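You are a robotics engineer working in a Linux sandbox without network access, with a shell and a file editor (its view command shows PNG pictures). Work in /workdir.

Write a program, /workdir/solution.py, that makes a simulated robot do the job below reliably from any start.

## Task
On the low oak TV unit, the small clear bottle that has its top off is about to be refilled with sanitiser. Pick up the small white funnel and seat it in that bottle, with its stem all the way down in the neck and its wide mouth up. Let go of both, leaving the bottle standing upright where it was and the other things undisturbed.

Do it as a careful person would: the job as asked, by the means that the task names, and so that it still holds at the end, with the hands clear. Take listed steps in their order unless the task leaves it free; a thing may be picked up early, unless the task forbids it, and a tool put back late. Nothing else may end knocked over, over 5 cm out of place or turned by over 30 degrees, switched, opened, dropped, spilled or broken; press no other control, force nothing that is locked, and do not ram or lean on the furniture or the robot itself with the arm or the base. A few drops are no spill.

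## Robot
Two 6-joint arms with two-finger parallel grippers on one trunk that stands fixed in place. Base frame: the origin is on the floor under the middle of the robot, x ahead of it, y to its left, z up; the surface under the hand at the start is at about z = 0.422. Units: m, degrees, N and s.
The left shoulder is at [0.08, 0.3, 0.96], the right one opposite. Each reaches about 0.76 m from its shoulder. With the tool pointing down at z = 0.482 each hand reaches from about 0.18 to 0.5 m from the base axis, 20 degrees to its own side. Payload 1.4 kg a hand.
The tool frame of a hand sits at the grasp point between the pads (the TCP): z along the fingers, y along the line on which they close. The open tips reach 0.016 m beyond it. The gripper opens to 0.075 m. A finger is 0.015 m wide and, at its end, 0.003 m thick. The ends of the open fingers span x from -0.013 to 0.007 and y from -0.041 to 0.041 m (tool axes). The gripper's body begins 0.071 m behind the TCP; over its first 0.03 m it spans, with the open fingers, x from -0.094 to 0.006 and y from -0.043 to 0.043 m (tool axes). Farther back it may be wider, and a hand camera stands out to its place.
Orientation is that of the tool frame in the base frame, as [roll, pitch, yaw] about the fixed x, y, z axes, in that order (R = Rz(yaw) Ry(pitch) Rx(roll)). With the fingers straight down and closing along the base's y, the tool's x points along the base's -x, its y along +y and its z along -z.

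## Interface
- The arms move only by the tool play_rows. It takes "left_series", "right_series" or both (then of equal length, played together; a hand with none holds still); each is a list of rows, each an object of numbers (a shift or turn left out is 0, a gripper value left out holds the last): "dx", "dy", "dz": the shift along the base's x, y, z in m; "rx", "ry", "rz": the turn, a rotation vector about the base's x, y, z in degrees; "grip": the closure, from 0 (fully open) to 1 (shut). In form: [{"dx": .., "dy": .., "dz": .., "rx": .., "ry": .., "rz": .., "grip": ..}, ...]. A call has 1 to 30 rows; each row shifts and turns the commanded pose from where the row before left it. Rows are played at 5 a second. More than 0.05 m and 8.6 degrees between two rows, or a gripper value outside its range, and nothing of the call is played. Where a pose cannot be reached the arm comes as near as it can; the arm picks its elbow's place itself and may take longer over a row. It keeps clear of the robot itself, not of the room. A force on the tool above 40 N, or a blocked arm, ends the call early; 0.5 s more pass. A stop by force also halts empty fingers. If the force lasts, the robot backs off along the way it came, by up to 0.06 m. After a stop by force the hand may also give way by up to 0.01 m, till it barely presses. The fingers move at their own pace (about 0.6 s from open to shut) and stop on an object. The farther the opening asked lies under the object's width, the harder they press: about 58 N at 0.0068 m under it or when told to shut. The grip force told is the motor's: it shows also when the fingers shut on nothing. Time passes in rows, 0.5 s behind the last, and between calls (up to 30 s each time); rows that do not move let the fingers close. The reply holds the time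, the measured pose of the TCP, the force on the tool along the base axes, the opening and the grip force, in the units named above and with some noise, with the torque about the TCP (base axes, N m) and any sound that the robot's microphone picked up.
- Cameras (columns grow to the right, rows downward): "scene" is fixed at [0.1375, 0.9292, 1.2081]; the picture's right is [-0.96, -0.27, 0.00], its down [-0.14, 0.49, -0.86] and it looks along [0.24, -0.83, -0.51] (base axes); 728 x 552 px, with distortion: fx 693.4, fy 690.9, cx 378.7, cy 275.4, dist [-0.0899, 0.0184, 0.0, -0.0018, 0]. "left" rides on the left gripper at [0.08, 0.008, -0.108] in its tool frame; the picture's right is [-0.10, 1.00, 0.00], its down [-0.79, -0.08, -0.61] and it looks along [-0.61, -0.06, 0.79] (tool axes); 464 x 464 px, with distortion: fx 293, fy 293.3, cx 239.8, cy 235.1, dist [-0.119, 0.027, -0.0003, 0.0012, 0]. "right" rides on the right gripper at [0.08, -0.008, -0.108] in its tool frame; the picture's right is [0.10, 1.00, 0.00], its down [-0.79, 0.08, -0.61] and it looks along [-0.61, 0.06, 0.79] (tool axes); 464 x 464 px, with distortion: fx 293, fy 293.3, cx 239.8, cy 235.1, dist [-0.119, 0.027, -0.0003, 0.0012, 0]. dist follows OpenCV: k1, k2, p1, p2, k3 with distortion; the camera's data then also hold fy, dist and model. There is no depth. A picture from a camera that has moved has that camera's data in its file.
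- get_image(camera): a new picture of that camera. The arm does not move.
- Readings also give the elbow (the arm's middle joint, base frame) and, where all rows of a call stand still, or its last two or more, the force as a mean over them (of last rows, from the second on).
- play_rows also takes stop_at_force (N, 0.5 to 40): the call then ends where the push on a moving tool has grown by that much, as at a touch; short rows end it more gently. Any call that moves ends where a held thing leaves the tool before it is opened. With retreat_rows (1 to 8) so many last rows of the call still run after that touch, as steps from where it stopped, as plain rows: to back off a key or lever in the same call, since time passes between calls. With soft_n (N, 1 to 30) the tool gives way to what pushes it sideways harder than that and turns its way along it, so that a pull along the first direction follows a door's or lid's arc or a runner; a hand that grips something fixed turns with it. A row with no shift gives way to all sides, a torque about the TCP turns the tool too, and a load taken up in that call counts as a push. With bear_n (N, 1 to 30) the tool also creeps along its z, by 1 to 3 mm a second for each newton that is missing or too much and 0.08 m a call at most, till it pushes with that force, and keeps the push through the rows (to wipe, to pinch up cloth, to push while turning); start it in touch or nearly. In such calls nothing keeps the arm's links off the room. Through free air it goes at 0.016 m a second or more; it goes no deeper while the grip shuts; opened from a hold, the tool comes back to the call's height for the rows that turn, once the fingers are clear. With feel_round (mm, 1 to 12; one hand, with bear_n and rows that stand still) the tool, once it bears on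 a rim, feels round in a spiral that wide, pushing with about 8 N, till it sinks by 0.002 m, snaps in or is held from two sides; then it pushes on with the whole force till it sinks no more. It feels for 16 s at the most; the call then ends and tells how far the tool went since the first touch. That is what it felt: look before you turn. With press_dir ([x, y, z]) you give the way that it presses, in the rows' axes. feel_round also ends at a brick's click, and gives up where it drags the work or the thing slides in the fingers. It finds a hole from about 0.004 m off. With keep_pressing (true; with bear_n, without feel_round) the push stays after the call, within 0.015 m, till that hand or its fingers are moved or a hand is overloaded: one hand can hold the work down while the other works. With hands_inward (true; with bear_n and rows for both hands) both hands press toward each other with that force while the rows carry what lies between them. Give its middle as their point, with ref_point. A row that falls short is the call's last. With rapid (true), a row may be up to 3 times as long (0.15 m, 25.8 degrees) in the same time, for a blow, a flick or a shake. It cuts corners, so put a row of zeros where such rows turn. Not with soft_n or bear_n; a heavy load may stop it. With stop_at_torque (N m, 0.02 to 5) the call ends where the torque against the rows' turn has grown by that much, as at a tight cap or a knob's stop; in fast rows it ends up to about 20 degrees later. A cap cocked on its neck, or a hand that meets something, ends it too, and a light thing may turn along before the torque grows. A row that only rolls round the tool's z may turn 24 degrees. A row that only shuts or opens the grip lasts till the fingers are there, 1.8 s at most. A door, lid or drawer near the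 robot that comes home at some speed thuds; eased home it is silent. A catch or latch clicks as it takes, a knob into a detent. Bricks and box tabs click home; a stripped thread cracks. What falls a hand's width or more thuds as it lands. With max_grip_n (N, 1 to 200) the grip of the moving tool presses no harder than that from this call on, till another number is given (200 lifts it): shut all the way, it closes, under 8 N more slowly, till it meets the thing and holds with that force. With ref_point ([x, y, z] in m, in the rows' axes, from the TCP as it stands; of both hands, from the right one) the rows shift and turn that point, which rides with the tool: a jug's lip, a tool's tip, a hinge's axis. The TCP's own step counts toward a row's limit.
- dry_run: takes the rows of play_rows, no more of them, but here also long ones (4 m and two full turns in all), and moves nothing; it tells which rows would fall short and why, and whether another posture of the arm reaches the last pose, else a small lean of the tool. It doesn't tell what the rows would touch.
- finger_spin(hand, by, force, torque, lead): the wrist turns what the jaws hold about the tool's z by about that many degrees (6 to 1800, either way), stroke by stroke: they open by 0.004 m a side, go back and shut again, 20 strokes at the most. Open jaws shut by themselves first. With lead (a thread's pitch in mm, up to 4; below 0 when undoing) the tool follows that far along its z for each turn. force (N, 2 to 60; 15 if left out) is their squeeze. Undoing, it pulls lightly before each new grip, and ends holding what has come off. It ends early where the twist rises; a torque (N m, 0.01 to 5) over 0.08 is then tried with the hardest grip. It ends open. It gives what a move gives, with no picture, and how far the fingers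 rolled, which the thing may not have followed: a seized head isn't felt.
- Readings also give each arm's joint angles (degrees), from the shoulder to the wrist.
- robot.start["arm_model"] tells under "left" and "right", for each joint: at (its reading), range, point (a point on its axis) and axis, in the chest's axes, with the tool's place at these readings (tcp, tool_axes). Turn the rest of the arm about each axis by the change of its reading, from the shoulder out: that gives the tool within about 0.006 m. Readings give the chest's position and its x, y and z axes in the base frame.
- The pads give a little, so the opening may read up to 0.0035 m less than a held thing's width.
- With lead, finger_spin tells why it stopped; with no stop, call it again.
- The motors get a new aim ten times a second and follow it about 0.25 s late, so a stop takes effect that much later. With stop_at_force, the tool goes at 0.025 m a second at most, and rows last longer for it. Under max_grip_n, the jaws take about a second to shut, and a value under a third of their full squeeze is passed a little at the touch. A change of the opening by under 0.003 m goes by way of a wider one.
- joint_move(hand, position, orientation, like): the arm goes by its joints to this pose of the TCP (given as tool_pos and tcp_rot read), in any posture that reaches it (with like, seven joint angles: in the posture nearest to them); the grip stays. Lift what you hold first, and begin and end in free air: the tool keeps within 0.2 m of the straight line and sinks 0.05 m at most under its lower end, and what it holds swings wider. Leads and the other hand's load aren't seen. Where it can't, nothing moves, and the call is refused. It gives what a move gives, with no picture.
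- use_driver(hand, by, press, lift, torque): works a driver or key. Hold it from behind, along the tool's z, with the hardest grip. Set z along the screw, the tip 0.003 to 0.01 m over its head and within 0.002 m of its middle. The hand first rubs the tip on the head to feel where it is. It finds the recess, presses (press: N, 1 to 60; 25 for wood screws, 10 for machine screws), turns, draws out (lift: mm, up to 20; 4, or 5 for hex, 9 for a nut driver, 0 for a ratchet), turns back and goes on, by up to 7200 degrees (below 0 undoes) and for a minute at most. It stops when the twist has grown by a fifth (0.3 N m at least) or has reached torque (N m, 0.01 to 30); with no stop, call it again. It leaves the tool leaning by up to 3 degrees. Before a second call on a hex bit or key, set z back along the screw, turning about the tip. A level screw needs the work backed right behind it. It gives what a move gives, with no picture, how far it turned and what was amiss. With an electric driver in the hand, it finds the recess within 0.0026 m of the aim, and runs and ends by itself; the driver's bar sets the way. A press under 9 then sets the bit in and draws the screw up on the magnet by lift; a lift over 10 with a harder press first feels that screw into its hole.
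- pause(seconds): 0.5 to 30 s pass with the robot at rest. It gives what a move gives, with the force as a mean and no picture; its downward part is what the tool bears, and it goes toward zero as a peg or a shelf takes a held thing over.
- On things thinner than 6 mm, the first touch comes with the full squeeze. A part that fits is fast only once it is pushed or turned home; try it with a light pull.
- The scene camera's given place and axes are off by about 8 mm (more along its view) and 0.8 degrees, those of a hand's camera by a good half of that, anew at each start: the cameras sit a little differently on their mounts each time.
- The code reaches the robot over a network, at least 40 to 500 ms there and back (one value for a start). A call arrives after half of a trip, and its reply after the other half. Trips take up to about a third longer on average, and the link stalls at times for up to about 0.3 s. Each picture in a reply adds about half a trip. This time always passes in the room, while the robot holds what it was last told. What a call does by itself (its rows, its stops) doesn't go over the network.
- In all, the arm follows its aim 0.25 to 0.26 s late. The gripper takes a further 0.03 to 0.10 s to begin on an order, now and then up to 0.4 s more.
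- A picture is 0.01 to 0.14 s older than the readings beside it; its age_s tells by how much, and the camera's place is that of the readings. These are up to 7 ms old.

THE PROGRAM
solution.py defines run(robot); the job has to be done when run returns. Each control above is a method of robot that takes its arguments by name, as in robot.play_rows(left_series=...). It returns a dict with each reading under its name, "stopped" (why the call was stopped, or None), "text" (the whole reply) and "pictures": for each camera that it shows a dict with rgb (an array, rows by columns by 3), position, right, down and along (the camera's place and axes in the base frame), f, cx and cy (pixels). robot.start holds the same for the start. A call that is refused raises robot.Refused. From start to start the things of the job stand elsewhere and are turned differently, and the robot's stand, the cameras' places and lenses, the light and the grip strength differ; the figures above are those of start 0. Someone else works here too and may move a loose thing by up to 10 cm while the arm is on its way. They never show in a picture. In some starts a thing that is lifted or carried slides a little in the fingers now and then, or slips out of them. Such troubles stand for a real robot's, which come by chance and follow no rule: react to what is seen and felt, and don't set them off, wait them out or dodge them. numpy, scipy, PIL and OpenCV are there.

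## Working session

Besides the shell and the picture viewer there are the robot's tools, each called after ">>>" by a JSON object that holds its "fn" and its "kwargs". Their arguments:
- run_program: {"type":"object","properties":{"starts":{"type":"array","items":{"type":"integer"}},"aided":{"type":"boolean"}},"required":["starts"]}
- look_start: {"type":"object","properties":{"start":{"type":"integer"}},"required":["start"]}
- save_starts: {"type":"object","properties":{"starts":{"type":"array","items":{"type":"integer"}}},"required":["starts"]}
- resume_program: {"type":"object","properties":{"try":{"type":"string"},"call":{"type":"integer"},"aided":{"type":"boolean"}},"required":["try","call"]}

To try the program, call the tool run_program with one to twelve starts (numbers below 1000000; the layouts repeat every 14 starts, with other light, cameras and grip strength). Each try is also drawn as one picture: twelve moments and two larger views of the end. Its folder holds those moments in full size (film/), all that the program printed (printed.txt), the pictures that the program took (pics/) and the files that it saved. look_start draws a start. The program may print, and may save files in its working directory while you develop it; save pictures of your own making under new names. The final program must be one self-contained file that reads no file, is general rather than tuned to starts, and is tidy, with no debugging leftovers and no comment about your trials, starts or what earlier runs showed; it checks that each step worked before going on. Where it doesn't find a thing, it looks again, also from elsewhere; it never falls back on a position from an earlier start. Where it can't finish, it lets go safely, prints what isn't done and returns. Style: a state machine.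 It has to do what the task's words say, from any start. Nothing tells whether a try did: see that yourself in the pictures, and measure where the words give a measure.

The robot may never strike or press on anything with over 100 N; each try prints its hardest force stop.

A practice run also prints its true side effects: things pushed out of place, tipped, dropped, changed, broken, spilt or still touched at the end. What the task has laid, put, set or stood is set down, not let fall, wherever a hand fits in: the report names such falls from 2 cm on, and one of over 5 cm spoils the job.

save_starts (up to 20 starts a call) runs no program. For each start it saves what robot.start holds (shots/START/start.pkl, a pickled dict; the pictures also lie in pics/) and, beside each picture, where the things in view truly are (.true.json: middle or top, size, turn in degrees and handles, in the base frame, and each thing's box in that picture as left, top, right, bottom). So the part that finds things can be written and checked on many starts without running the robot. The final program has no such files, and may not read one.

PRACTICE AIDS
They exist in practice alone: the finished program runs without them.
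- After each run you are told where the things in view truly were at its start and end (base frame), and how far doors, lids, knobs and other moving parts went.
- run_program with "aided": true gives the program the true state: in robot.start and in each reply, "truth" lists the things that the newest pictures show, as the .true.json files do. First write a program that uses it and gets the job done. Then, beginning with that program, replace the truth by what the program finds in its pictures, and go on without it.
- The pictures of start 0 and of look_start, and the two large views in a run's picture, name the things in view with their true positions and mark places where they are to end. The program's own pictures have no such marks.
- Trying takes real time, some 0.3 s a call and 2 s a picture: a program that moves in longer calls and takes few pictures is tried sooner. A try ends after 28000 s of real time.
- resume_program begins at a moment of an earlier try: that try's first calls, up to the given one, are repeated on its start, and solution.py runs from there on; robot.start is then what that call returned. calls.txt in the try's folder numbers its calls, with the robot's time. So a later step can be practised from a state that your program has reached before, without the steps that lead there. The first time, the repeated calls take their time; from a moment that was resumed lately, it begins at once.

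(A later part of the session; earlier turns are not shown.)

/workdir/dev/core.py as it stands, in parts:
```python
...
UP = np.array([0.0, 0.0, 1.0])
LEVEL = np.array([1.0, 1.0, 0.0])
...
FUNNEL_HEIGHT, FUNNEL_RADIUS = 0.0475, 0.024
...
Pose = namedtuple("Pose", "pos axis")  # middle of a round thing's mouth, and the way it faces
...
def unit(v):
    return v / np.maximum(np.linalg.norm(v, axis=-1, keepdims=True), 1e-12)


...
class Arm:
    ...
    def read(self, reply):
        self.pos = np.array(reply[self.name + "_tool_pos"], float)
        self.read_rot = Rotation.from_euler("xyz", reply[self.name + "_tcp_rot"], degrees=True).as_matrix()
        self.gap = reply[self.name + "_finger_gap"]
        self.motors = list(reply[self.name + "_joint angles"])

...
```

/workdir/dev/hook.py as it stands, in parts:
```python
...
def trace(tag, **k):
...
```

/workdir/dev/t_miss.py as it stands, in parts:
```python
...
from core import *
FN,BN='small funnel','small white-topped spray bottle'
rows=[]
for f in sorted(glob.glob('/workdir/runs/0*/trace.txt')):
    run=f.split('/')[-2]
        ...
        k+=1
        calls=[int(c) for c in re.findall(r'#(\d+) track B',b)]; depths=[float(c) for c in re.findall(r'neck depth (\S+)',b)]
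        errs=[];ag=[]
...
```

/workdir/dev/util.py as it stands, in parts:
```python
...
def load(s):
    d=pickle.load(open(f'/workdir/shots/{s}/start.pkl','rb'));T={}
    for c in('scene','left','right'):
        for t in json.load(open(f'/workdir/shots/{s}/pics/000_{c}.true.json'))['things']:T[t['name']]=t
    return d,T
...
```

```bash
cd /workdir; show(){ sed -n '/== enter/,/== insert/p' runs/$1/trace.txt | grep -vE 'track F' | sed -E 's/ +#([0-9]+) track B .* TF/  TF/; s/follow move (\[[^]]*\]) miss (\[[^]]*\]).*/mv\1 miss\2/; s/held.*//' | tr -s ' ' | awk '/enter miss|==|range/{printf "\n"} {printf "%s", $0}' | cut -c1-190; echo; }; show 027_start74; show 027_start73
```

```text
== enter call 38 t=95 left [437.7 -42.1 580.5] gap 46.5 
 enter miss [10.2 0.3] height 12.4 mv[6.6 -6.4 -4.5] miss[-0.2 0.8 -0.8] TF[456, -38, 545] t1 TB[453, -35] t0 neck depth -7.3 miss [4.2 -3.8 7.2] tilt 0.2
 enter miss [0.6 0.1] height 7.3 mv[-1.7 1.4 -3.4] miss[0.0 -0.8 0.8] TF[454, -36, 542] t1 TB[453, -35] t0 neck depth -4.2 miss [2.4 -2.3 4.2] tilt 0.6
 enter miss [0.5 -0.0] height 4.2 mv[-1.8 1.7 -3.6] miss[0.2 -0.2 0.1] TF[452, -35, 538] t1 TB[453, -35] t0 neck depth -0.8 miss [0.1 -0.6 0.8] tilt 1.0
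 enter miss [0.4 -0.3] height 0.8 mv[-1.7 1.6 -3.0] miss[1.2 -1.2 1.1] TF[451, -34, 537] t2 TB[453, -35] t0 neck depth 1.4 miss [-0.7 -0.0 0.0] tilt 1.5
 enter miss [-0.3 -0.5] height -1.4 mv[-1.7 1.6 -3.0] miss[1.6 -1.9 2.9] TF[451, -34, 536] t2 TB[453, -35] t0 neck depth 1.5 miss [-0.8 -0.0 0.0] tilt 1.5
 enter miss [-0.3 -0.6] height -1.5 mv[-1.8 1.6 -3.0] miss[1.9 -2.1 2.6] TF[451, -35, 536] t3 TB[452, -35] t0 neck depth 1.4 miss [-1.1 0.2 -0.0] tilt 2.6
 enter miss [0.1 -0.6] height -1.4
 range error -2.0
== withdraw call 50 t=106 left [438.8 -45.0 566.1] gap 46.5  mv[0.0 -0.0 14.3] miss[-2.0 2.5 -2.3] TF[447, -32, 547] t4 TB[453, -35] t0 neck depth -10.5 miss [-6.7 4.3 10.5] tilt 3.1
== enter call 52 t=108 left [436.5 -42.4 578.2] gap 46.5 
 enter miss [13.0 -1.4] height 10.5 mv[11.5 -8.7 -2.6] miss[-0.6 0.8 0.5] TF[457, -41, 546] t3 TB[453, -35] t0 neck depth -9.4 miss [3.8 -5.1 9.3] tilt 2.4
 enter miss [1.5 -1.2] height 9.4 mv[1.7 -0.7 0.8] miss[-0.3 1.2 -1.9] TF[458, -41, 545] t3 TB[453, -35] t0 neck depth -8.3 miss [4.2 -5.4 8.2] tilt 2.2
 enter miss [0.5 -1.1] height 8.3 mv[0.9 0.0 0.4] miss[1.4 -0.9 0.4] TF[459, -42, 545] t3 TB[453, -35] t0 neck depth -9.0 miss [6.1 -6.2 8.9] tilt 1.8
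 enter miss [-0.6 -0.5] height 9.0 mv[-2.7 2.8 -4.4] miss[0.1 -1.5 1.0] TF[457, -40, 543] t3 TB[453, -35] t0 neck depth -5.9 miss [3.6 -3.8 5.9] tilt 2.2
 enter miss [0.1 -0.4] height 5.9 mv[-2.0 2.2 -3.9] miss[-1.2 1.0 -1.4] TF[453, -36, 538] t4 TB[453, -35] t0 neck depth -1.0 miss [-0.5 0.0 1.0] tilt 3.2
 enter miss [1.2 -0.3] height 1.0 mv[-1.7 1.6 -3.0] miss[1.8 -1.2 0.8] TF[452, -35, 536] t6 TB[452, -35] t0 neck depth 0.5 miss [-2.0 1.3 -0.0] tilt 6.3
 enter miss [1.7 -0.4] height -0.5 mv[-1.8 1.6 -3.0] miss[2.8 -3.1 2.1] TF[452, -36, 536] t9 TB[452, -35] t1 neck depth 0.5 miss [-2.4 1.6 -0.0] tilt 9.8
== withdraw call 66 t=120 left [444.2 -45.8 564.9] gap 46.5  mv[0.0 -0.0 14.5] miss[-4.0 3.9 -5.0] TF[447, -30, 544] t11 TB[453, -35] t0 neck depth -7.5 miss [-8.5 7.6 7.5] tilt 10.2
== align call 68 t=122 left [439.9 -41.9 574.2] gap 46.5  mv[0.9 -1.2 23.2] miss[-1.7 1.0 -1.9] TF[450, -33, 564] t1 TB[453, -35] t0 neck depth -27.4 miss [-2.8 3.0 27.5] tilt 0.8 mv[1.7 -2.
== enter call 72 t=128 left [437.8 -43.7 581.5] gap 46.5 
 enter miss [13.1 -0.8] height 14.3 mv[8.8 -7.1 -6.4] miss[-0.7 1.3 -1.2] TF[457, -40, 543] t2 TB[453, -35] t0 neck depth -6.8 miss [4.1 -4.8 6.6] tilt 0.3
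 enter miss [0.9 -0.7] height 6.8 mv[1.3 -0.7 1.0] miss[1.2 -0.0 0.1] TF[459, -42, 544] t1 TB[453, -35] t0 neck depth -7.6 miss [5.5 -6.1 7.4] tilt 0.3
 enter miss [-0.1 -0.7] height 7.6 mv[-2.0 2.4 -4.0] miss[0.3 -0.6 -0.2] TF[457, -40, 541] t2 TB[453, -35] t0 neck depth -3.9 miss [3.6 -4.3 3.8] tilt 0.8
 enter miss [-0.3 -0.7] height 3.9 mv[-2.4 2.7 -4.3] miss[0.1 -1.2 0.1] TF[455, -38, 537] t1 TB[453, -36] t1 neck depth 0.3 miss [1.2 -2.1 -0.1] tilt 1.5
 enter miss [-0.6 -0.8] height -0.3 mv[-1.7 1.6 -3.0] miss[2.4 -1.9 2.9] TF[456, -38, 537] t1 TB[454, -36] t1 neck depth 0.3 miss [1.1 -2.0 -0.1] tilt 1.9
 enter miss [-0.5 -0.8] height -0.3 mv[-1.7 1.6 -3.0] miss[2.4 -2.4 2.6] TF[456, -39, 537] t0 TB[454, -36] t2 neck depth 0.4 miss [1.2 -2.2 -0.1] tilt 2.6
 enter miss [-0.8 -0.7] height -0.4
 range error -2.4
== withdraw call 84 t=139 left [444.0 -46.9 566.3] gap 46.5  mv[-0.0 0.0 14.2] miss[-3.9 4.5 -5.9] TF[451, -33, 543] t1 TB[453, -35] t0 neck depth -7.0 miss [-2.4 2.9 7.0] tilt 0.5
== enter call 86 t=140 left [439.7 -42.5 574.7] gap 46.5 
 enter miss [6.5 0.5] height 7.0 mv[6.3 -6.5 0.9] miss[-0.0 -0.8 -0.1] TF[458, -40, 545] t1 TB[453, -35] t0 neck depth -9.2 miss [5.2 -4.5 9.1] tilt 0.7
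 enter miss [-0.3 0.2] height 9.2 mv[-2.6 2.3 -4.2] miss[-1.0 1.1 -2.2] TF[454, -36, 539] t2 TB[453, -35] t0 neck depth -3.0 miss [0.7 -0.3 3.0] tilt 0.8
 enter miss [0.5 0.3] height 3.0 mv[-1.8 1.5 -3.4] miss[0.4 -0.5 0.5] TF[453, -36, 537] t2 TB[453, -35] t0 neck depth -0.2 miss [-1.0 0.8 0.2] tilt 1.0
 enter miss [0.2 -0.1] height 0.2 mv[-1.7 1.6 -3.0] miss[-1.9 0.7 -2.4] TF[448, -33, 531] t2 TB[451, -34] t3 neck depth 5.0 miss [-2.9 2.5 -0.2] tilt 4.4
== insert call 94 t=147 left [436.5 -43.3 561.2] gap 46.5 


== enter call 56 t=166 left [414.7 55.8 575.7] gap 4.7 
 enter miss [9.1 1.2] height 13.4 mv[4.0 -5.5 -5.5] miss[0.4 -0.9 -0.6] TF[442, 57, 543] t1 TB[435, 63] t0 neck depth -7.1 miss [6.7 -6.5 7.1] tilt 1.0
 enter miss [-1.0 0.3] height 7.1 mv[-0.8 0.6 -0.1] miss[0.5 -1.1 0.2] TF[442, 57, 543] t1 TB[435, 63] t0 neck depth -7.3 miss [6.7 -6.8 7.4] tilt 1.1
 enter miss [-1.0 0.2] height 7.3 mv[-0.7 0.6 -0.0] miss[-1.3 2.0 0.0] TF[439, 59, 543] t1 TB[435, 63] t0 neck depth -7.1 miss [4.2 -3.8 7.1] tilt 0.4
 enter miss [1.5 0.4] height 7.1 mv[0.7 -1.0 -0.1] miss[2.3 -1.9 -0.1] TF[442, 56, 542] t2 TB[435, 63] t0 neck depth -6.4 miss [6.4 -8.0 6.5] tilt 1.8
 enter miss [-2.1 -0.9] height 6.4 mv[-0.7 1.4 0.3] miss[-1.0 0.2 0.2] TF[440, 58, 542] t2 TB[435, 63] t0 neck depth -6.4 miss [4.5 -5.8 6.4] tilt 1.5
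 enter miss [-0.1 -0.7] height 6.4 mv[-2.2 2.9 -3.7] miss[0.5 -0.9 2.6] TF[439, 59, 541] t2 TB[435, 63] t0 neck depth -5.2 miss [2.9 -4.1 5.2] tilt 1.5
 enter miss [0.6 -0.7] height 5.2 mv[-1.8 2.4 -3.7] miss[1.2 -1.5 2.1] TF[438, 60, 539] t2 TB[435, 63] t0 neck depth -3.3 miss [2.4 -3.4 3.3] tilt 1.5
 enter miss [-0.2 -0.6] height 3.3 mv[-2.3 2.9 -3.7] miss[1.4 -0.9 1.5] TF[437, 62, 537] t1 TB[435, 63] t1 neck depth -0.5 miss [1.8 -1.7 0.5] tilt 0.6
 enter miss [-1.1 0.1] height 0.5 mv[-2.0 2.1 -2.9] miss[2.9 -0.7 2.8] TF[439, 63, 537] t1 TB[436, 64] t2 neck depth 1.8 miss [4.8 -2.3 -0.0] tilt 3.4
 enter miss [-4.6 1.9] height -1.8
== withdraw call 74 t=182 left [415.4 55.4 562.8] gap 4.6  mv[0.1 -0.4 15.9] miss[-3.0 2.7 -2.6] TF[435, 67, 549] t2 TB[435, 63] t0 neck depth -11.3 miss [1.7 3.9 11.3] tilt 0.6
== enter call 76 t=184 left [412.3 57.6 575.5] gap 4.6 
 enter miss [9.6 3.9] height 11.3 mv[3.9 -9.3 -3.4] miss[-1.5 1.3 -0.7] TF[438, 59, 545] t1 TB[435, 63] t0 neck depth -8.9 miss [2.0 -4.5 8.9] tilt 0.9
 enter miss [3.5 -1.6] height 8.9 mv[3.8 -1.6 -1.0] miss[-0.1 0.6 -0.4] TF[440, 56, 543] t1 TB[435, 63] t0 neck depth -7.0 miss [4.8 -7.4 7.1] tilt 0.5
 enter miss [-0.6 -1.6] height 7.0 mv[0.6 0.5 0.5] miss[0.2 0.0 -0.3] TF[441, 56, 543] t1 TB[435, 63] t0 neck depth -7.3 miss [5.1 -7.3 7.3] tilt 0.5
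 enter miss [-0.5 -1.4] height 7.3 mv[0.5 0.5 0.4] miss[-0.2 -0.1 -0.4] TF[441, 56, 543] t1 TB[435, 63] t0 neck depth -7.4 miss [5.0 -7.3 7.4] tilt 0.6
 enter miss [-0.4 -1.4] height 7.4 mv[0.6 0.4 0.4] miss[-0.1 -0.1 -0.2] TF[441, 56, 543] t1 TB[435, 63] t0 neck depth -7.6 miss [5.6 -6.9 7.6] tilt 0.6
 enter miss [-0.4 -0.6] height 7.6 mv[-2.4 3.0 -3.7] miss[1.5 -1.3 1.4] TF[440, 58, 541] t1 TB[435, 63] t0 neck depth -5.2 miss [4.4 -5.3 5.2] tilt 0.9
 enter miss [-0.7 -0.5] height 5.2 mv[-2.7 3.2 -3.7] miss[0.1 -0.1 0.1] TF[438, 61, 537] t2 TB[435, 63] t0 neck depth -1.2 miss [2.2 -1.4 1.2] tilt 1.5
 enter miss [-0.7 0.7] height 1.2 mv[-2.0 2.1 -2.9] miss[2.4 -0.3 2.7] TF[438, 63, 537] t2 TB[436, 64] t1 neck depth -0.8 miss [2.0 -1.1 0.8] tilt 3.0
 enter miss [-0.7 0.7] height 0.8 mv[-2.0 2.1 -2.9] miss[2.8 -1.1 3.0] TF[439, 64, 537] t3 TB[436, 65] t2 neck depth 0.3 miss [3.2 -1.2 -0.0] tilt 4.4
 enter miss [-2.1 1.5] height -0.3 mv[-2.0 2.1 -2.9] miss[2.0 -0.0 2.9] TF[440, 66, 537] t3 TB[437, 66] t4 neck depth -1.0 miss [2.1 -0.8 0.9] tilt 7.6
 range error 0.3
== withdraw call 96 t=202 left [416.3 57.9 562.4] gap 4.6  mv[0.1 -0.4 13.2] miss[-3.3 2.8 -3.0] TF[436, 70, 546] t4 TB[435, 64] t0 neck depth -10.5 miss [0.9 8.4 10.5] tilt 3.8
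== enter call 98 t=204 left [413.0 60.1 572.2] gap 4.6 
 enter miss [12.6 5.8] height 10.5 mv[5.8 -14.0 -2.6] miss[-1.0 1.5 -1.0] TF[441, 57, 542] t3 TB[435, 64] t0 neck depth -6.8 miss [5.4 -5.9 6.8] tilt 2.9
 enter miss [0.6 -0.7] height 6.8 mv[0.8 -0.3 0.2] miss[-0.6 -0.3 -0.2] TF[441, 56, 542] t3 TB[435, 64] t0 neck depth -6.6 miss [5.5 -6.6 6.7] tilt 2.6
 enter miss [0.1 -1.1] height 6.6 mv[0.7 0.0 0.3] miss[2.3 -2.4 0.3] TF[444, 54, 543] t3 TB[435, 64] t0 neck depth -6.9 miss [7.8 -9.5 7.0] tilt 2.3
 enter miss [-2.3 -1.4] height 6.9 mv[-0.4 1.5 0.6] miss[-0.6 0.2 -0.2] TF[442, 55, 543] t3 TB[435, 64] t0 neck depth -7.4 miss [6.6 -7.9 7.4] tilt 2.6
 enter miss [-0.6 -1.3] height 7.4 mv[0.5 0.4 0.4] miss[-0.1 -0.5 -0.1] TF[443, 55, 543] t3 TB[435, 64] t0 neck depth -7.7 miss [7.2 -8.0 7.7] tilt 2.6
 enter miss [-0.7 -0.9] height 7.7 mv[0.2 0.5 0.3] miss[-0.3 0.7 0.3] TF[443, 56, 544] t3 TB[435, 64] t0 neck depth -8.3 miss [7.4 -6.5 8.3] tilt 3.1
 enter miss [0.4 0.3] height 8.3 mv[-2.5 2.5 -4.0] miss[0.8 -0.6 2.0] TF[441, 58, 542] t4 TB[435, 64] t0 neck depth -6.1 miss [5.7 -4.5 6.1] tilt 3.3
 enter miss [0.7 0.5] height 6.1 mv[-2.5 2.4 -4.1] miss[1.2 -1.1 0.6] TF[440, 60, 538] t4 TB[435, 64] t0 neck depth -2.5 miss [4.3 -3.0 2.5] tilt 3.3
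 enter miss [-0.5 0.4] height 2.5 mv[-3.1 3.1 -4.0] miss[1.4 -0.2 2.7] TF[438, 62, 537] t4 TB[435, 64] t1 neck depth -0.6 miss [3.7 -1.2 0.6] tilt 4.7
 enter miss [-0.8 1.1] height 0.6 mv[-2.0 2.1 -2.9] miss[2.2 -1.4 3.0] TF[438, 62, 537] t4 TB[435, 65] t1 neck depth -0.6 miss [3.5 -1.3 0.6] tilt 5.0
 enter miss [-0.7 1.0] height 0.6 mv[-2.0 2.1 -2.9] miss[1.7 -1.5 2.9] TF[438, 63, 537] t5 TB[435, 65] t1 neck depth -1.0 miss [3.2 -1.1 1.0] tilt 5.9
 enter miss [-0.2 0.9] height 1.0
 range error 0.9
== withdraw call 120 t=223 left [414.5 53.0 562.0] gap 4.6  mv[0.2 -0.4 13.5] miss[-3.7 4.0 -2.5] TF[434, 67, 546] t6 TB[435, 64] t0 neck depth -10.3 miss [-1.1 5.3 10.2] tilt 5.4
== align call 122 t=225 left [411.0 56.4 572.6] gap 4.6  mv[1.4 -0.6 19.9] miss[0.3 0.0 -1.1] TF[434, 63, 564] t2 TB[435, 64] t0 neck depth -27.5 miss [-1.9 -1.7 27.5] tilt 0.9 mv[1.5 1.6 -1
== enter call 126 t=230 left [416.1 55.3 575.5] gap 4.6 
 enter miss [5.5 0.1] height 12.9 mv[1.7 -1.8 -4.9] miss[1.5 -1.1 -1.3] TF[442, 59, 543] t1 TB[435, 64] t0 neck depth -6.2 miss [6.5 -6.8 6.3] tilt 1.3
 enter miss [-2.7 0.5] height 6.2 mv[-1.9 1.6 -0.1] miss[-0.0 1.7 0.3] TF[439, 62, 542] t1 TB[435, 64] t0 neck depth -6.5 miss [3.2 -2.6 6.6] tilt 0.8
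 enter miss [1.2 1.0] height 6.5 mv[0.2 -0.9 -0.3] miss[0.4 0.3 0.5] TF[440, 61, 542] t1 TB[435, 64] t0 neck depth -5.9 miss [4.6 -3.6 5.9] tilt 0.9
 enter miss [-0.4 1.3] height 5.9 mv[-1.0 0.1 -0.4] miss[-0.6 1.1 0.7] TF[438, 62, 542] t2 TB[435, 64] t0 neck depth -5.5 miss [3.0 -3.0 5.5] tilt 1.2
 enter miss [0.4 0.6] height 5.5 mv[-2.7 2.4 -4.0] miss[1.5 -1.1 2.0] TF[437, 63, 540] t2 TB[435, 64] t0 neck depth -2.7 miss [1.7 -2.2 2.7] tilt 1.4
 enter miss [-0.6 0.2] height 2.7 mv[-3.2 3.1 -3.9] miss[0.1 0.1 0.5] TF[434, 66, 536] t2 TB[435, 65] t0 neck depth 1.0 miss [-0.8 1.1 -0.0] tilt 1.1
 enter miss [-0.6 0.7] height -1.0 mv[-2.0 2.1 -2.9] miss[2.1 -1.0 2.9] TF[433, 68, 536] t2 TB[435, 65] t1 neck depth 0.4 miss [-1.4 1.3 -0.0] tilt 1.9
 enter miss [0.2 0.4] height -0.4 mv[-2.0 2.1 -2.9] miss[2.0 -0.9 3.4] TF[434, 69, 537] t2 TB[435, 66] t2 neck depth 0.5 miss [-1.0 1.3 -0.0] tilt 2.4
 enter miss [-0.1 0.7] height -0.5
 range error 0.5
== withdraw call 142 t=243 left [411.2 61.3 562.8] gap 4.6  mv[0.1 -0.3 14.2] miss[-3.3 2.8 -1.9] TF[430, 72, 547] t3 TB[435, 65] t0 neck depth -10.7 miss [-5.2 8.5 10.6] tilt 2.2
== enter call 144 t=245 left [407.7 63.3 574.9] gap 4.6 
 enter miss [14.6 2.2] height 10.7 mv[10.5 -13.5 -2.7] miss[-0.8 1.0 -0.8] TF[440, 59, 544] t2 TB[435, 65] t0 neck depth -7.6 miss [3.7 -5.9 7.7] tilt 1.7
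 enter miss [1.1 -1.4] height 7.6 mv[1.5 -0.5 0.4] miss[-0.3 -1.2 -0.3] TF[441, 57, 544] t2 TB[435, 65] t0 neck depth -7.5 miss [4.9 -8.0 7.6] tilt 1.5
 enter miss [-0.6 -2.0] height 7.5 mv[0.8 0.6 0.6] miss[-0.3 -0.6 -0.1] TF[442, 57, 544] t2 TB[435, 65] t0 neck depth -8.1 miss [5.5 -8.3 8.2] tilt 1.3
 enter miss [-0.7 -1.8] height 8.1 mv[0.6 0.6 0.5] miss[-0.3 -0.1 -0.5] TF[442, 57, 544] t2 TB[435, 65] t0 neck depth -8.1 miss [5.5 -8.3 8.2] tilt 1.4
 enter miss [-0.6 -1.8] height 8.1 mv[0.7 0.6 0.5] miss[0.2 0.2 0.6] TF[442, 57, 545] t2 TB[435, 65] t0 neck depth -9.1 miss [6.2 -7.7 9.2] tilt 1.4
 enter miss [0.0 -0.9] height 9.1 mv[-2.0 2.8 -3.6] miss[2.3 -1.6 2.4] TF[443, 58, 544] t2 TB[435, 65] t0 neck depth -8.1 miss [6.8 -6.7 8.1] tilt 1.4
 enter miss [-0.5 0.3] height 8.1 mv[-3.0 3.0 -3.9] miss[-1.1 0.5 0.9] TF[439, 62, 541] t3 TB[435, 65] t0 neck depth -4.9 miss [3.0 -2.2 4.9] tilt 2.0
 enter miss [1.3 0.7] height 4.9 mv[0.4 -0.9 -0.1] miss[-0.2 0.9 -0.6] TF[439, 62, 540] t3 TB[435, 65] t0 neck depth -3.7 miss [3.0 -2.7 3.7] tilt 2.1
 enter miss [0.2 0.3] height 3.7 mv[-2.7 2.6 -4.0] miss[2.2 -1.9 2.0] TF[438, 62, 538] t3 TB[435, 65] t0 neck depth -1.0 miss [2.7 -2.1 1.0] tilt 1.9
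 enter miss [-1.3 0.5] height 1.0 mv[-2.0 2.1 -2.9] miss[-0.9 1.3 -0.1] TF[435, 65, 534] t3 TB[435, 65] t0 neck depth 2.5 miss [-0.5 1.1 -0.0] tilt 2.6
 enter miss [-0.9 0.4] height -2.5 mv[-2.0 2.1 -2.9] miss[0.2 -0.2 -0.2] TF[433, 68, 531] t4 TB[434, 66] t2 neck depth 8.2 miss [2.6 0.8 0.0] tilt 4.5
== insert call 166 t=264 left [410.9 59.1 557.7] gap 4.6 
```

```bash
cd /workdir/dev; cat > t_miss2.py <<'E'
import glob,re,sys,pickle,numpy as np
from core import *
FN,BN='small funnel','small white-topped spray bottle'
rows=[]
for f in sorted(glob.glob('/workdir/runs/0*/trace.txt')):
    run=f.split('/')[-2]
    if int(run[:3])<int(sys.argv[1]) or run[:3] in('023','024'): continue
    d=pickle.load(open(f.replace('trace.txt','log.pkl'),'rb'))
    fits={}
    for x in d['fits']:
        if x[1]=='track': fits[x[0],x[2]]=x
    blocks=re.split(r'^== ',open(f).read(),flags=re.M); k=0
    for b,nxt in zip(blocks,blocks[1:]):
        if not b.startswith('enter'): continue
        k+=1; left=' left ' in b.split('\n')[0]
        calls=[int(c) for c in re.findall(r'#(\d+) track B',b)]
        errs=[];tips=[];trz=[]
        for c in calls:
            F,B=fits[c,'F'],fits[c,'B']; T={t['name']:t for t in d['log'][c-1][2]['truth']}
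            if FN not in T or BN not in T: continue
            Fp,Bp=Pose(*F[5]),Pose(*B[5]); s=unit(Bp.pos-B[3])
            r=unit((Bp.pos-[.08,.3 if left else -.3,0])*LEVEL); a=np.cross(UP,r); M=np.array([r,a,UP])
            est=Fp.pos-Fp.axis*.0235-Bp.pos; tr=np.array(T[FN]['centre'])-np.array(T[BN]['centre'])-UP*.0455
            tips.append(M@(Fp.pos-Fp.axis*FUNNEL_HEIGHT-Bp.pos)*1000); trz.append(T[FN]['centre'][2]*1000)
            if T[BN]['tilt']==0: errs.append(M@(tr-est)*1000)
        if not errs or len(tips)<2: continue
        e=np.mean(errs,0); tips=np.array(tips); true=tips+e
        j=np.argmax(true[:,2]<0.8) if (true[:,2]<0.8).any() else None
        if j is None or j==0: continue
        p,q=true[j-1],true[j]
        at=q if q[2]>-1 else p+(q-p)*p[2]/(p[2]-q[2])
        at=at+np.array([-0.8,0,-1])*max(at[2],0)
        rows.append((nxt.split()[0],at[0],at[1],e[0],e[1],run[:3],run[9:],k,np.degrees(np.arctan2(s@a,s@r))))
for r in sorted(rows,key=lambda r:r[1]): print('%-8s true tip radial %5.1f side %5.1f | vision err %5.1f %5.1f | %s %s %d sight %.0f'%r)
E
python3 t_miss2.py 20
```

```text
withdraw true tip radial  -4.8 side   0.7 | vision err  -1.8   0.2 | 027 68 1 sight 3
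withdraw true tip radial  -2.8 side   1.1 | vision err  -1.4   0.5 | 027 71 1 sight -11
withdraw true tip radial  -2.7 side   1.5 | vision err  -2.8   1.2 | 027 67 7 sight -32
withdraw true tip radial  -2.6 side  -0.5 | vision err  -1.0   0.2 | 022 37 1 sight 0
withdraw true tip radial  -2.6 side   0.5 | vision err  -1.9   0.5 | 025 46 1 sight -28
withdraw true tip radial  -2.6 side  -0.8 | vision err  -0.8  -0.3 | 026 64 1 sight 47
withdraw true tip radial  -2.4 side  -0.8 | vision err  -1.8  -0.3 | 027 74 1 sight 2
withdraw true tip radial  -2.4 side  -0.8 | vision err  -1.9  -0.4 | 027 74 2 sight 2
withdraw true tip radial  -2.4 side  -0.1 | vision err  -1.3  -0.7 | 027 70 1 sight 30
withdraw true tip radial  -2.3 side   2.0 | vision err  -2.4   1.4 | 027 67 1 sight -35
withdraw true tip radial  -2.3 side   0.8 | vision err  -1.2   0.3 | 021 31 1 sight -15
insert   true tip radial  -1.9 side  -0.3 | vision err  -0.7  -0.6 | 025 52 1 sight 5
withdraw true tip radial  -1.6 side   0.7 | vision err  -1.3   0.4 | 021 29 1 sight -9
insert   true tip radial  -1.6 side  -0.5 | vision err  -0.5  -0.5 | 026 64 2 sight 47
withdraw true tip radial  -1.5 side   0.9 | vision err   0.2   0.5 | 027 73 4 sight 5
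insert   true tip radial  -1.3 side   1.4 | vision err  -0.1  -0.1 | 027 76 1 sight -51
withdraw true tip radial  -1.2 side  -4.4 | vision err  -0.7   0.4 | 027 67 6 sight -32
insert   true tip radial  -1.1 side   0.0 | vision err  -0.4  -0.4 | 027 66 1 sight 12
insert   true tip radial  -0.8 side   0.5 | vision err  -0.7  -0.4 | 022 24 1 sight 7
insert   true tip radial  -0.8 side  -0.4 | vision err  -1.5  -0.3 | 027 74 4 sight 2
insert   true tip radial  -0.8 side  -0.6 | vision err  -0.1  -0.4 | 027 77 1 sight 13
insert   true tip radial  -0.8 side   0.6 | vision err  -0.6  -0.3 | 026 61 1 sight 53
insert   true tip radial  -0.7 side  -0.8 | vision err  -1.2  -0.7 | 026 63 1 sight 15
withdraw true tip radial  -0.7 side  -0.6 | vision err  -0.1  -0.6 | 021 36 1 sight 54
insert   true tip radial  -0.7 side  -1.4 | vision err  -0.8  -1.2 | 027 75 1 sight 59
insert   true tip radial  -0.5 side   0.9 | vision err  -1.7   0.1 | 027 68 2 sight 3
insert   true tip radial  -0.5 side   0.1 | vision err  -0.7   0.4 | 025 53 1 sight -36
insert   true tip radial  -0.3 side  -0.5 | vision err  -1.7  -0.7 | 025 49 1 sight 11
insert   true tip radial  -0.3 side  -0.2 | vision err  -1.6  -0.9 | 027 70 2 sight 30
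insert   true tip radial  -0.2 side   1.5 | vision err  -1.1  -1.4 | 021 36 3 sight 52
insert   true tip radial   0.0 side  -0.9 | vision err  -0.6  -0.4 | 026 65 1 sight 2
insert   true tip radial   0.1 side   0.2 | vision err  -0.4   0.2 | 026 59 1 sight 7
insert   true tip radial   0.1 side   1.0 | vision err  -0.1   0.2 | 025 44 1 sight -24
insert   true tip radial   0.1 side  -0.6 | vision err  -0.7  -0.4 | 026 60 1 sight -12
insert   true tip radial   0.3 side  -0.1 | vision err  -0.3  -0.4 | 021 32 1 sight -29
insert   true tip radial   0.3 side   0.0 | vision err  -1.3  -0.0 | 021 31 2 sight -14
insert   true tip radial   0.3 side   0.0 | vision err  -0.9  -0.5 | 020 27 1 sight -21
insert   true tip radial   0.4 side  -0.1 | vision err  -0.1  -0.3 | 025 55 1 sight 24
insert   true tip radial   0.4 side   0.9 | vision err  -0.1   0.5 | 021 33 1 sight 51
insert   true tip radial   0.4 side  -0.2 | vision err  -0.2   0.0 | 025 51 1 sight 3
insert   true tip radial   0.4 side   0.7 | vision err  -0.3   0.4 | 026 57 1 sight -38
insert   true tip radial   0.5 side   0.8 | vision err  -0.7   0.1 | 020 39 1 sight -33
insert   true tip radial   0.5 side  -0.5 | vision err  -0.7  -0.4 | 021 35 1 sight 14
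insert   true tip radial   0.6 side   1.0 | vision err  -0.2  -0.4 | 021 34 1 sight -56
insert   true tip radial   0.7 side   1.4 | vision err   0.5   0.7 | 027 72 1 sight 17
insert   true tip radial   0.7 side   0.4 | vision err  -0.5  -0.0 | 026 62 1 sight -51
insert   true tip radial   0.8 side  -0.1 | vision err  -1.0   0.6 | 027 71 2 sight -11
insert   true tip radial   1.1 side   0.6 | vision err   0.5   0.4 | 020 16 3 sight 23
insert   true tip radial   1.3 side   0.1 | vision err   0.5  -0.2 | 020 22 1 sight 50
insert   true tip radial   1.5 side   0.5 | vision err  -1.1   0.2 | 022 37 2 sight -1
insert   true tip radial   1.7 side   0.3 | vision err   0.7  -0.0 | 026 56 1 sight 29
insert   true tip radial   1.7 side   0.4 | vision err   0.7   0.5 | 021 28 1 sight 25
withdraw true tip radial   1.9 side  -1.0 | vision err  -1.5  -0.4 | 027 74 3 sight 2
insert   true tip radial   1.9 side   0.9 | vision err   0.6   0.4 | 025 42 1 sight 35
insert   true tip radial   2.0 side  -0.9 | vision err   0.6  -1.0 | 027 69 1 sight -28
insert   true tip radial   2.0 side  -1.4 | vision err  -2.2   1.1 | 027 67 8 sight -31
insert   true tip radial   2.1 side   1.2 | vision err   0.8   0.8 | 026 58 1 sight 25
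withdraw true tip radial   2.3 side   0.9 | vision err   1.1   1.1 | 020 16 1 sight 23
withdraw true tip radial   2.5 side   0.9 | vision err  -0.1   0.4 | 021 29 2 sight -9
insert   true tip radial   2.5 side   0.2 | vision err  -0.2   0.4 | 021 29 4 sight -8
withdraw true tip radial   2.7 side   0.7 | vision err   0.3   0.6 | 027 73 2 sight 11
withdraw true tip radial   2.9 side  -0.2 | vision err   0.3   0.2 | 027 73 1 sight 9
withdraw true tip radial   3.2 side   0.7 | vision err  -0.3   0.8 | 021 29 3 sight -8
withdraw true tip radial   3.3 side   0.8 | vision err   1.5   0.4 | 020 16 2 sight 23
insert   true tip radial   3.5 side  -0.1 | vision err   0.7   0.2 | 027 73 5 sight 6
withdraw true tip radial   4.3 side  -2.0 | vision err  -0.9   1.0 | 027 67 3 sight -33
withdraw true tip radial   4.5 side   1.4 | vision err   0.8   0.4 | 027 73 3 sight 13
insert   true tip radial   5.7 side  -3.3 | vision err   3.0  -2.6 | 025 46 2 sight -35
withdraw true tip radial   6.2 side  -3.4 | vision err  -0.0  -0.0 | 027 67 2 sight -33
withdraw true tip radial   7.8 side  -2.3 | vision err   1.2  -0.9 | 027 67 5 sight -35
withdraw true tip radial   8.8 side  -3.2 | vision err   0.6  -0.5 | 027 67 4 sight -35
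```

```bash
cd /workdir; sed -n '/== enter/,/== rethink/p' runs/027_start67/trace.txt | grep -E 'follow|==|enter miss|neck depth' | sed -E 's/follow move/mv/; s/held.*//; s/ tilt.*//' | tr -s ' ' | awk '/enter miss|==|range/{printf "\n"} {printf "%s", $0}' | cut -c1-215 | head -42; python3 - <<'E'
import pickle
for r,c in(('027_start67',45),('025_start53',45),('027_start69',45)):
    d=pickle.load(open('/workdir/runs/%s/log.pkl'%r,'rb')); print(r,[x[2]['right_joint angles'] for x in d['log'][c:c+2] if 'right_joint angles' in x[2]])
E
```

```text
== enter call 44 t=129 right [622.5 -124.9 564.7] gap 44.7 
 enter miss [8.8 -0.1] height 11.2 mv [6.9 2.9 -3.3] miss [1.0 0.1 0.7] jm [0.0 -0.1 0.3 -0.6 -0.1 -0.2] lag [-0.2 0.9 -0.6 0.2 0.4 -0.1] neck depth -8.8 miss [6.1 2.2 8.7]
 enter miss [0.4 -0.3] height 8.8 mv [-2.2 -0.7 -3.8] miss [2.5 0.4 0.8] jm [-0.0 0.6 -1.4 0.5 -0.1 0.0] lag [-0.2 0.6 0.2 -0.5 0.5 -0.1] neck depth -6.0 miss [5.3 1.9 5.9]
 enter miss [-0.5 -0.3] height 6.0 mv [-3.3 -1.2 -4.4] miss [0.8 0.1 1.0] jm [-0.1 -0.1 -0.2 0.2 0.1 0.1] lag [-0.2 0.9 -0.1 -0.2 0.3 -0.2] neck depth -2.1 miss [1.5 1.4 2.1]
 enter miss [0.0 0.7] height 2.1 mv [-2.3 -1.4 -3.7] miss [2.6 0.9 2.4] jm [-0.0 -0.2 0.1 -0.6 0.0 -0.0] lag [-0.2 1.4 -1.0 0.6 -0.0 -0.1] neck depth -0.7 miss [1.4 1.1 0.7]
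 enter miss [-0.7 0.5] height 0.7 mv [-2.0 -0.8 -3.0] miss [3.3 0.3 1.2] jm [-0.1 0.5 -1.3 0.4 0.1 -0.1] lag [-0.1 1.1 -0.2 0.5 -0.1 0.0] neck depth 1.4 miss [0.7 0.3 -0.0]
 enter miss [-1.2 0.1] height -1.4 mv [-2.0 -0.8 -3.0] miss [2.9 0.5 3.5] jm [-0.0 -0.4 0.3 -0.5 -0.1 -0.0] lag [-0.1 1.6 -0.7 1.1 -0.1 -0.0] neck depth 1.2 miss [0.4 0.3 -0.0]
 enter miss [-0.9 0.2] height -1.2 mv [-2.0 -0.8 -3.0] miss [2.9 0.2 2.7] jm [-0.1 0.0 -0.5 0.1 -0.2 0.0] lag [-0.1 1.7 -0.5 1.1 0.1 -0.1] neck depth 0.9 miss [-0.5 0.8 0.0]
 enter miss [-0.2 0.9] height -0.9
== withdraw call 58 t=150 right [625.6 -123.6 551.1] gap 44.7  mv [0.5 0.3 14.1] miss [-6.6 -1.5 -7.9] jm [0.1 0.4 0.9 -0.4 0.1 0.1] lag [0.1 -1.2 -0.6 0.9 -0.4 0.2] neck depth -4.6 miss [-10.2 -2.3 4.6]
== enter call 60 t=153 right [618.4 -124.6 557.2] gap 44.7 
 enter miss [11.2 1.8] height 4.6 mv [14.7 4.1 3.3] miss [-3.8 -1.4 -2.6] jm [0.0 0.0 0.2 0.8 -0.0 -0.2] lag [-0.2 0.8 -0.5 -0.3 0.3 -0.2] neck depth -6.1 miss [0.6 2.7 6.2]
 enter miss [2.8 2.2] height 6.1 mv [5.0 -0.4 1.8] miss [-3.8 -0.4 -2.3] jm [0.1 -0.2 0.8 0.1 -0.2 0.3] lag [-0.3 1.0 -1.2 0.2 0.5 -0.6] neck depth -6.0 miss [0.8 2.3 6.0]
 enter miss [2.6 1.8] height 6.0 mv [3.5 0.4 2.5] miss [2.2 0.1 0.3] jm [-0.1 0.4 -0.8 -0.0 0.2 -0.3] lag [-0.3 0.8 -0.7 0.0 -0.2 -0.4] neck depth -10.6 miss [3.5 4.2 10.7]
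 enter miss [2.9 2.5] height 10.6 mv [2.2 -1.9 -2.7] miss [-0.2 0.9 0.7] jm [0.1 -0.0 -0.2 0.3 -0.0 -0.1] lag [-0.3 0.8 -0.1 -0.8 0.3 -0.3] neck depth -9.4 miss [2.8 3.5 9.4]
 enter miss [2.8 2.2] height 9.4 mv [2.8 -1.2 -1.4] miss [-1.9 0.2 -0.9] jm [0.1 -0.0 0.1 0.4 -0.1 -0.1] lag [-0.3 0.8 -0.5 -0.8 0.4 -0.3] neck depth -7.2 miss [1.8 2.5 7.2]
 enter miss [2.6 1.6] height 7.2 mv [3.6 0.5 2.6] miss [1.7 -0.1 0.1] jm [-0.1 0.1 0.0 -0.6 0.3 -0.0] lag [-0.2 0.9 -1.0 0.1 -0.3 -0.3] neck depth -8.2 miss [9.3 3.0 8.0]
 enter miss [-2.7 -0.8] height 8.2 mv [-3.4 -0.9 -2.4] miss [1.2 -0.4 -0.4] jm [-0.0 0.5 -1.0 0.4 -0.1 0.0] lag [-0.2 0.7 0.0 0.2 0.1 -0.2] neck depth -4.6 miss [6.6 0.7 4.4]
 enter miss [-2.1 -1.9] height 4.6 mv [-3.0 -0.1 -2.0] miss [0.5 -1.4 -0.4] jm [-0.1 0.0 0.3 -0.6 -0.2 -0.1] lag [-0.2 0.7 -0.3 1.1 0.3 -0.1] neck depth -0.9 miss [4.0 -0.6 0.8]
 enter miss [-2.0 -2.1] height 0.9 mv [-2.0 -0.8 -3.0] miss [2.7 0.2 3.3] jm [-0.1 -0.3 -0.1 -0.1 -0.0 -0.1] lag [-0.1 1.1 -0.5 1.2 0.3 -0.1] neck depth -0.5 miss [4.7 -0.8 0.5]
 enter miss [-2.7 -2.5] height 0.5
== withdraw call 78 t=214 right [632.6 -125.4 551.1] gap 44.7  mv [0.5 0.3 13.5] miss [-5.4 -1.1 -7.8] jm [0.1 0.5 0.7 -0.7 -0.0 0.3] lag [0.1 -1.3 -0.4 1.1 -0.3 0.1] neck depth -2.8 miss [2.2 -5.0 2.8]
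== align call 80 t=220 right [627.0 -125.7 556.5] gap 44.7  mv [-7.8 6.7 27.5] miss [-2.0 -0.7 -4.1] jm [-0.1 0.5 -0.2 0.2 0.3 0.0] lag [0.2 -1.3 0.5 -0.6 -0.6 -0.4] neck depth -27.9 miss [-8.3 1.8 28.2] mv [8.2 -1.
== enter call 84 t=229 right [621.9 -119.7 565.1] gap 44.7 
 enter miss [11.6 7.3] height 13.7 mv [11.2 -3.2 -5.8] miss [-0.8 1.0 0.0] jm [0.2 -0.1 0.2 -0.1 -0.2 0.1] lag [-0.3 0.9 -0.5 -0.4 0.5 -0.5] neck depth -8.5 miss [4.8 3.1 8.4]
 enter miss [1.8 2.0] height 8.5 mv [2.9 0.0 2.2] miss [1.3 -0.6 -0.5] jm [-0.1 0.6 -1.4 0.9 0.1 -0.2] lag [-0.3 0.5 0.2 -0.9 -0.1 -0.3] neck depth -10.3 miss [8.4 2.7 10.1]
 enter miss [0.3 0.2] height 10.3 mv [-2.1 -1.0 -3.6] miss [3.0 0.5 2.7] jm [-0.1 0.0 -0.6 0.1 -0.0 0.0] lag [-0.3 0.8 0.1 -0.6 -0.1 -0.4] neck depth -9.1 miss [8.0 2.3 8.9]
 enter miss [0.0 0.0] height 9.1 mv [-2.5 -1.1 -3.9] miss [1.7 -0.4 1.0] jm [-0.1 0.1 -0.4 -0.0 -0.1 -0.1] lag [-0.2 0.9 -0.2 -0.2 -0.2 -0.2] neck depth -5.8 miss [6.1 1.1 5.6]
 enter miss [-0.2 -0.4] height 5.8 mv [-3.0 -1.0 -4.3] miss [2.1 -0.2 1.6] jm [-0.1 -0.0 -0.3 -0.0 0.1 -0.0] lag [-0.2 1.1 -0.4 0.2 -0.1 -0.1] neck depth -2.3 miss [4.2 0.0 2.2]
 enter miss [-0.5 -0.7] height 2.3 mv [-3.6 -1.1 -4.7] miss [3.2 0.2 3.2] jm [-0.0 -0.1 -0.2 -0.3 -0.2 -0.0] lag [-0.2 1.3 -0.4 0.6 0.2 -0.1] neck depth -0.2 miss [3.7 -0.7 0.1]
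 enter miss [-1.2 -1.2] height 0.2 mv [-2.0 -0.8 -3.0] miss [4.3 1.1 3.3] jm [-0.1 0.3 -1.6 0.9 0.0 0.0] lag [-0.2 1.2 0.7 0.1 0.2 -0.2] neck depth 0.0 miss [4.1 -0.8 -0.1]
 enter miss [-1.6 -1.5] height -0.0 mv [-2.0 -0.8 -3.0] miss [3.3 0.9 3.0] jm [-0.0 0.0 -0.6 0.1 -0.1 0.1] lag [-0.2 1.4 0.6 0.5 0.3 -0.2] neck depth -0.2 miss [3.9 -0.7 0.0]
 enter miss [-1.4 -1.3] height 0.2
== withdraw call 100 t=262 right [630.5 -124.3 550.4] gap 44.7  mv [0.4 0.3 13.8] miss [-3.2 -0.6 -3.9] jm [0.1 0.3 0.0 0.2 -0.1 0.2] lag [0.1 -1.1 0.3 0.2 -0.2 0.1] neck depth -8.6 miss [-0.0 -3.3 8.6]
== enter call 102 t=265 right [626.9 -124.4 559.9] gap 44.7 
 enter miss [5.6 -3.9] height 8.6 mv [3.9 5.8 -0.6] miss [-0.1 0.8 0.8] jm [0.0 0.1 -0.7 1.1 0.0 0.4] lag [0.1 0.7 0.4 -0.7 0.3 -0.0] neck depth -9.4 miss [3.7 3.9 9.4]
 enter miss [1.1 1.1] height 9.4 mv [1.5 -0.0 0.9] miss [-0.9 -0.1 -1.9] jm [-0.0 0.1 0.2 -0.3 0.2 -0.0] lag [0.1 0.8 -0.3 0.0 -0.2 0.0] neck depth -8.1 miss [3.7 3.9 8.0]
 enter miss [0.3 1.2] height 8.1 mv [0.8 -0.3 0.7] miss [1.7 -0.6 0.0] jm [-0.1 0.4 -0.8 0.2 -0.1 0.0] lag [0.1 0.5 0.0 -0.2 -0.1 -0.0] neck depth -10.2 miss [2.7 4.7 10.3]
 enter miss [2.1 2.3] height 10.2 mv [2.7 -0.2 1.5] miss [-0.4 -0.4 -0.2] jm [-0.0 0.2 -0.7 1.1 -0.0 0.1] lag [0.1 0.5 0.3 -1.1 -0.1 -0.1] neck depth -10.5 miss [5.5 4.0 10.4]
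 enter miss [0.4 0.5] height 10.5 mv [-1.8 -1.1 -3.4] miss [2.3 1.0 2.4] jm [-0.0 -0.0 -0.5 0.3 0.1 0.0] lag [0.1 0.7 0.3 -1.0 -0.3 -0.1] neck depth -10.4 miss [2.9 4.5 10.4]
 enter miss [2.1 2.0] height 10.4 mv [2.5 -0.1 1.3] miss [2.7 0.3 1.7] jm [-0.1 0.0 -0.2 -0.5 0.1 -0.0] lag [0.1 0.9 -0.1 -0.2 -0.4 -0.1] neck depth -13.7 miss [7.2 6.1 13.8]
027_start67 [[22.8, 100.1, 0.0, 39.2, 4.4, 118.7, 36.0]]
025_start53 [[24.0, 102.5, 0.0, 35.6, 8.1, 122.2, 37.6]]
027_start69 [[23.8, 97.9, 0.0, 40.6, 0.5, 111.2, 29.1]]
```

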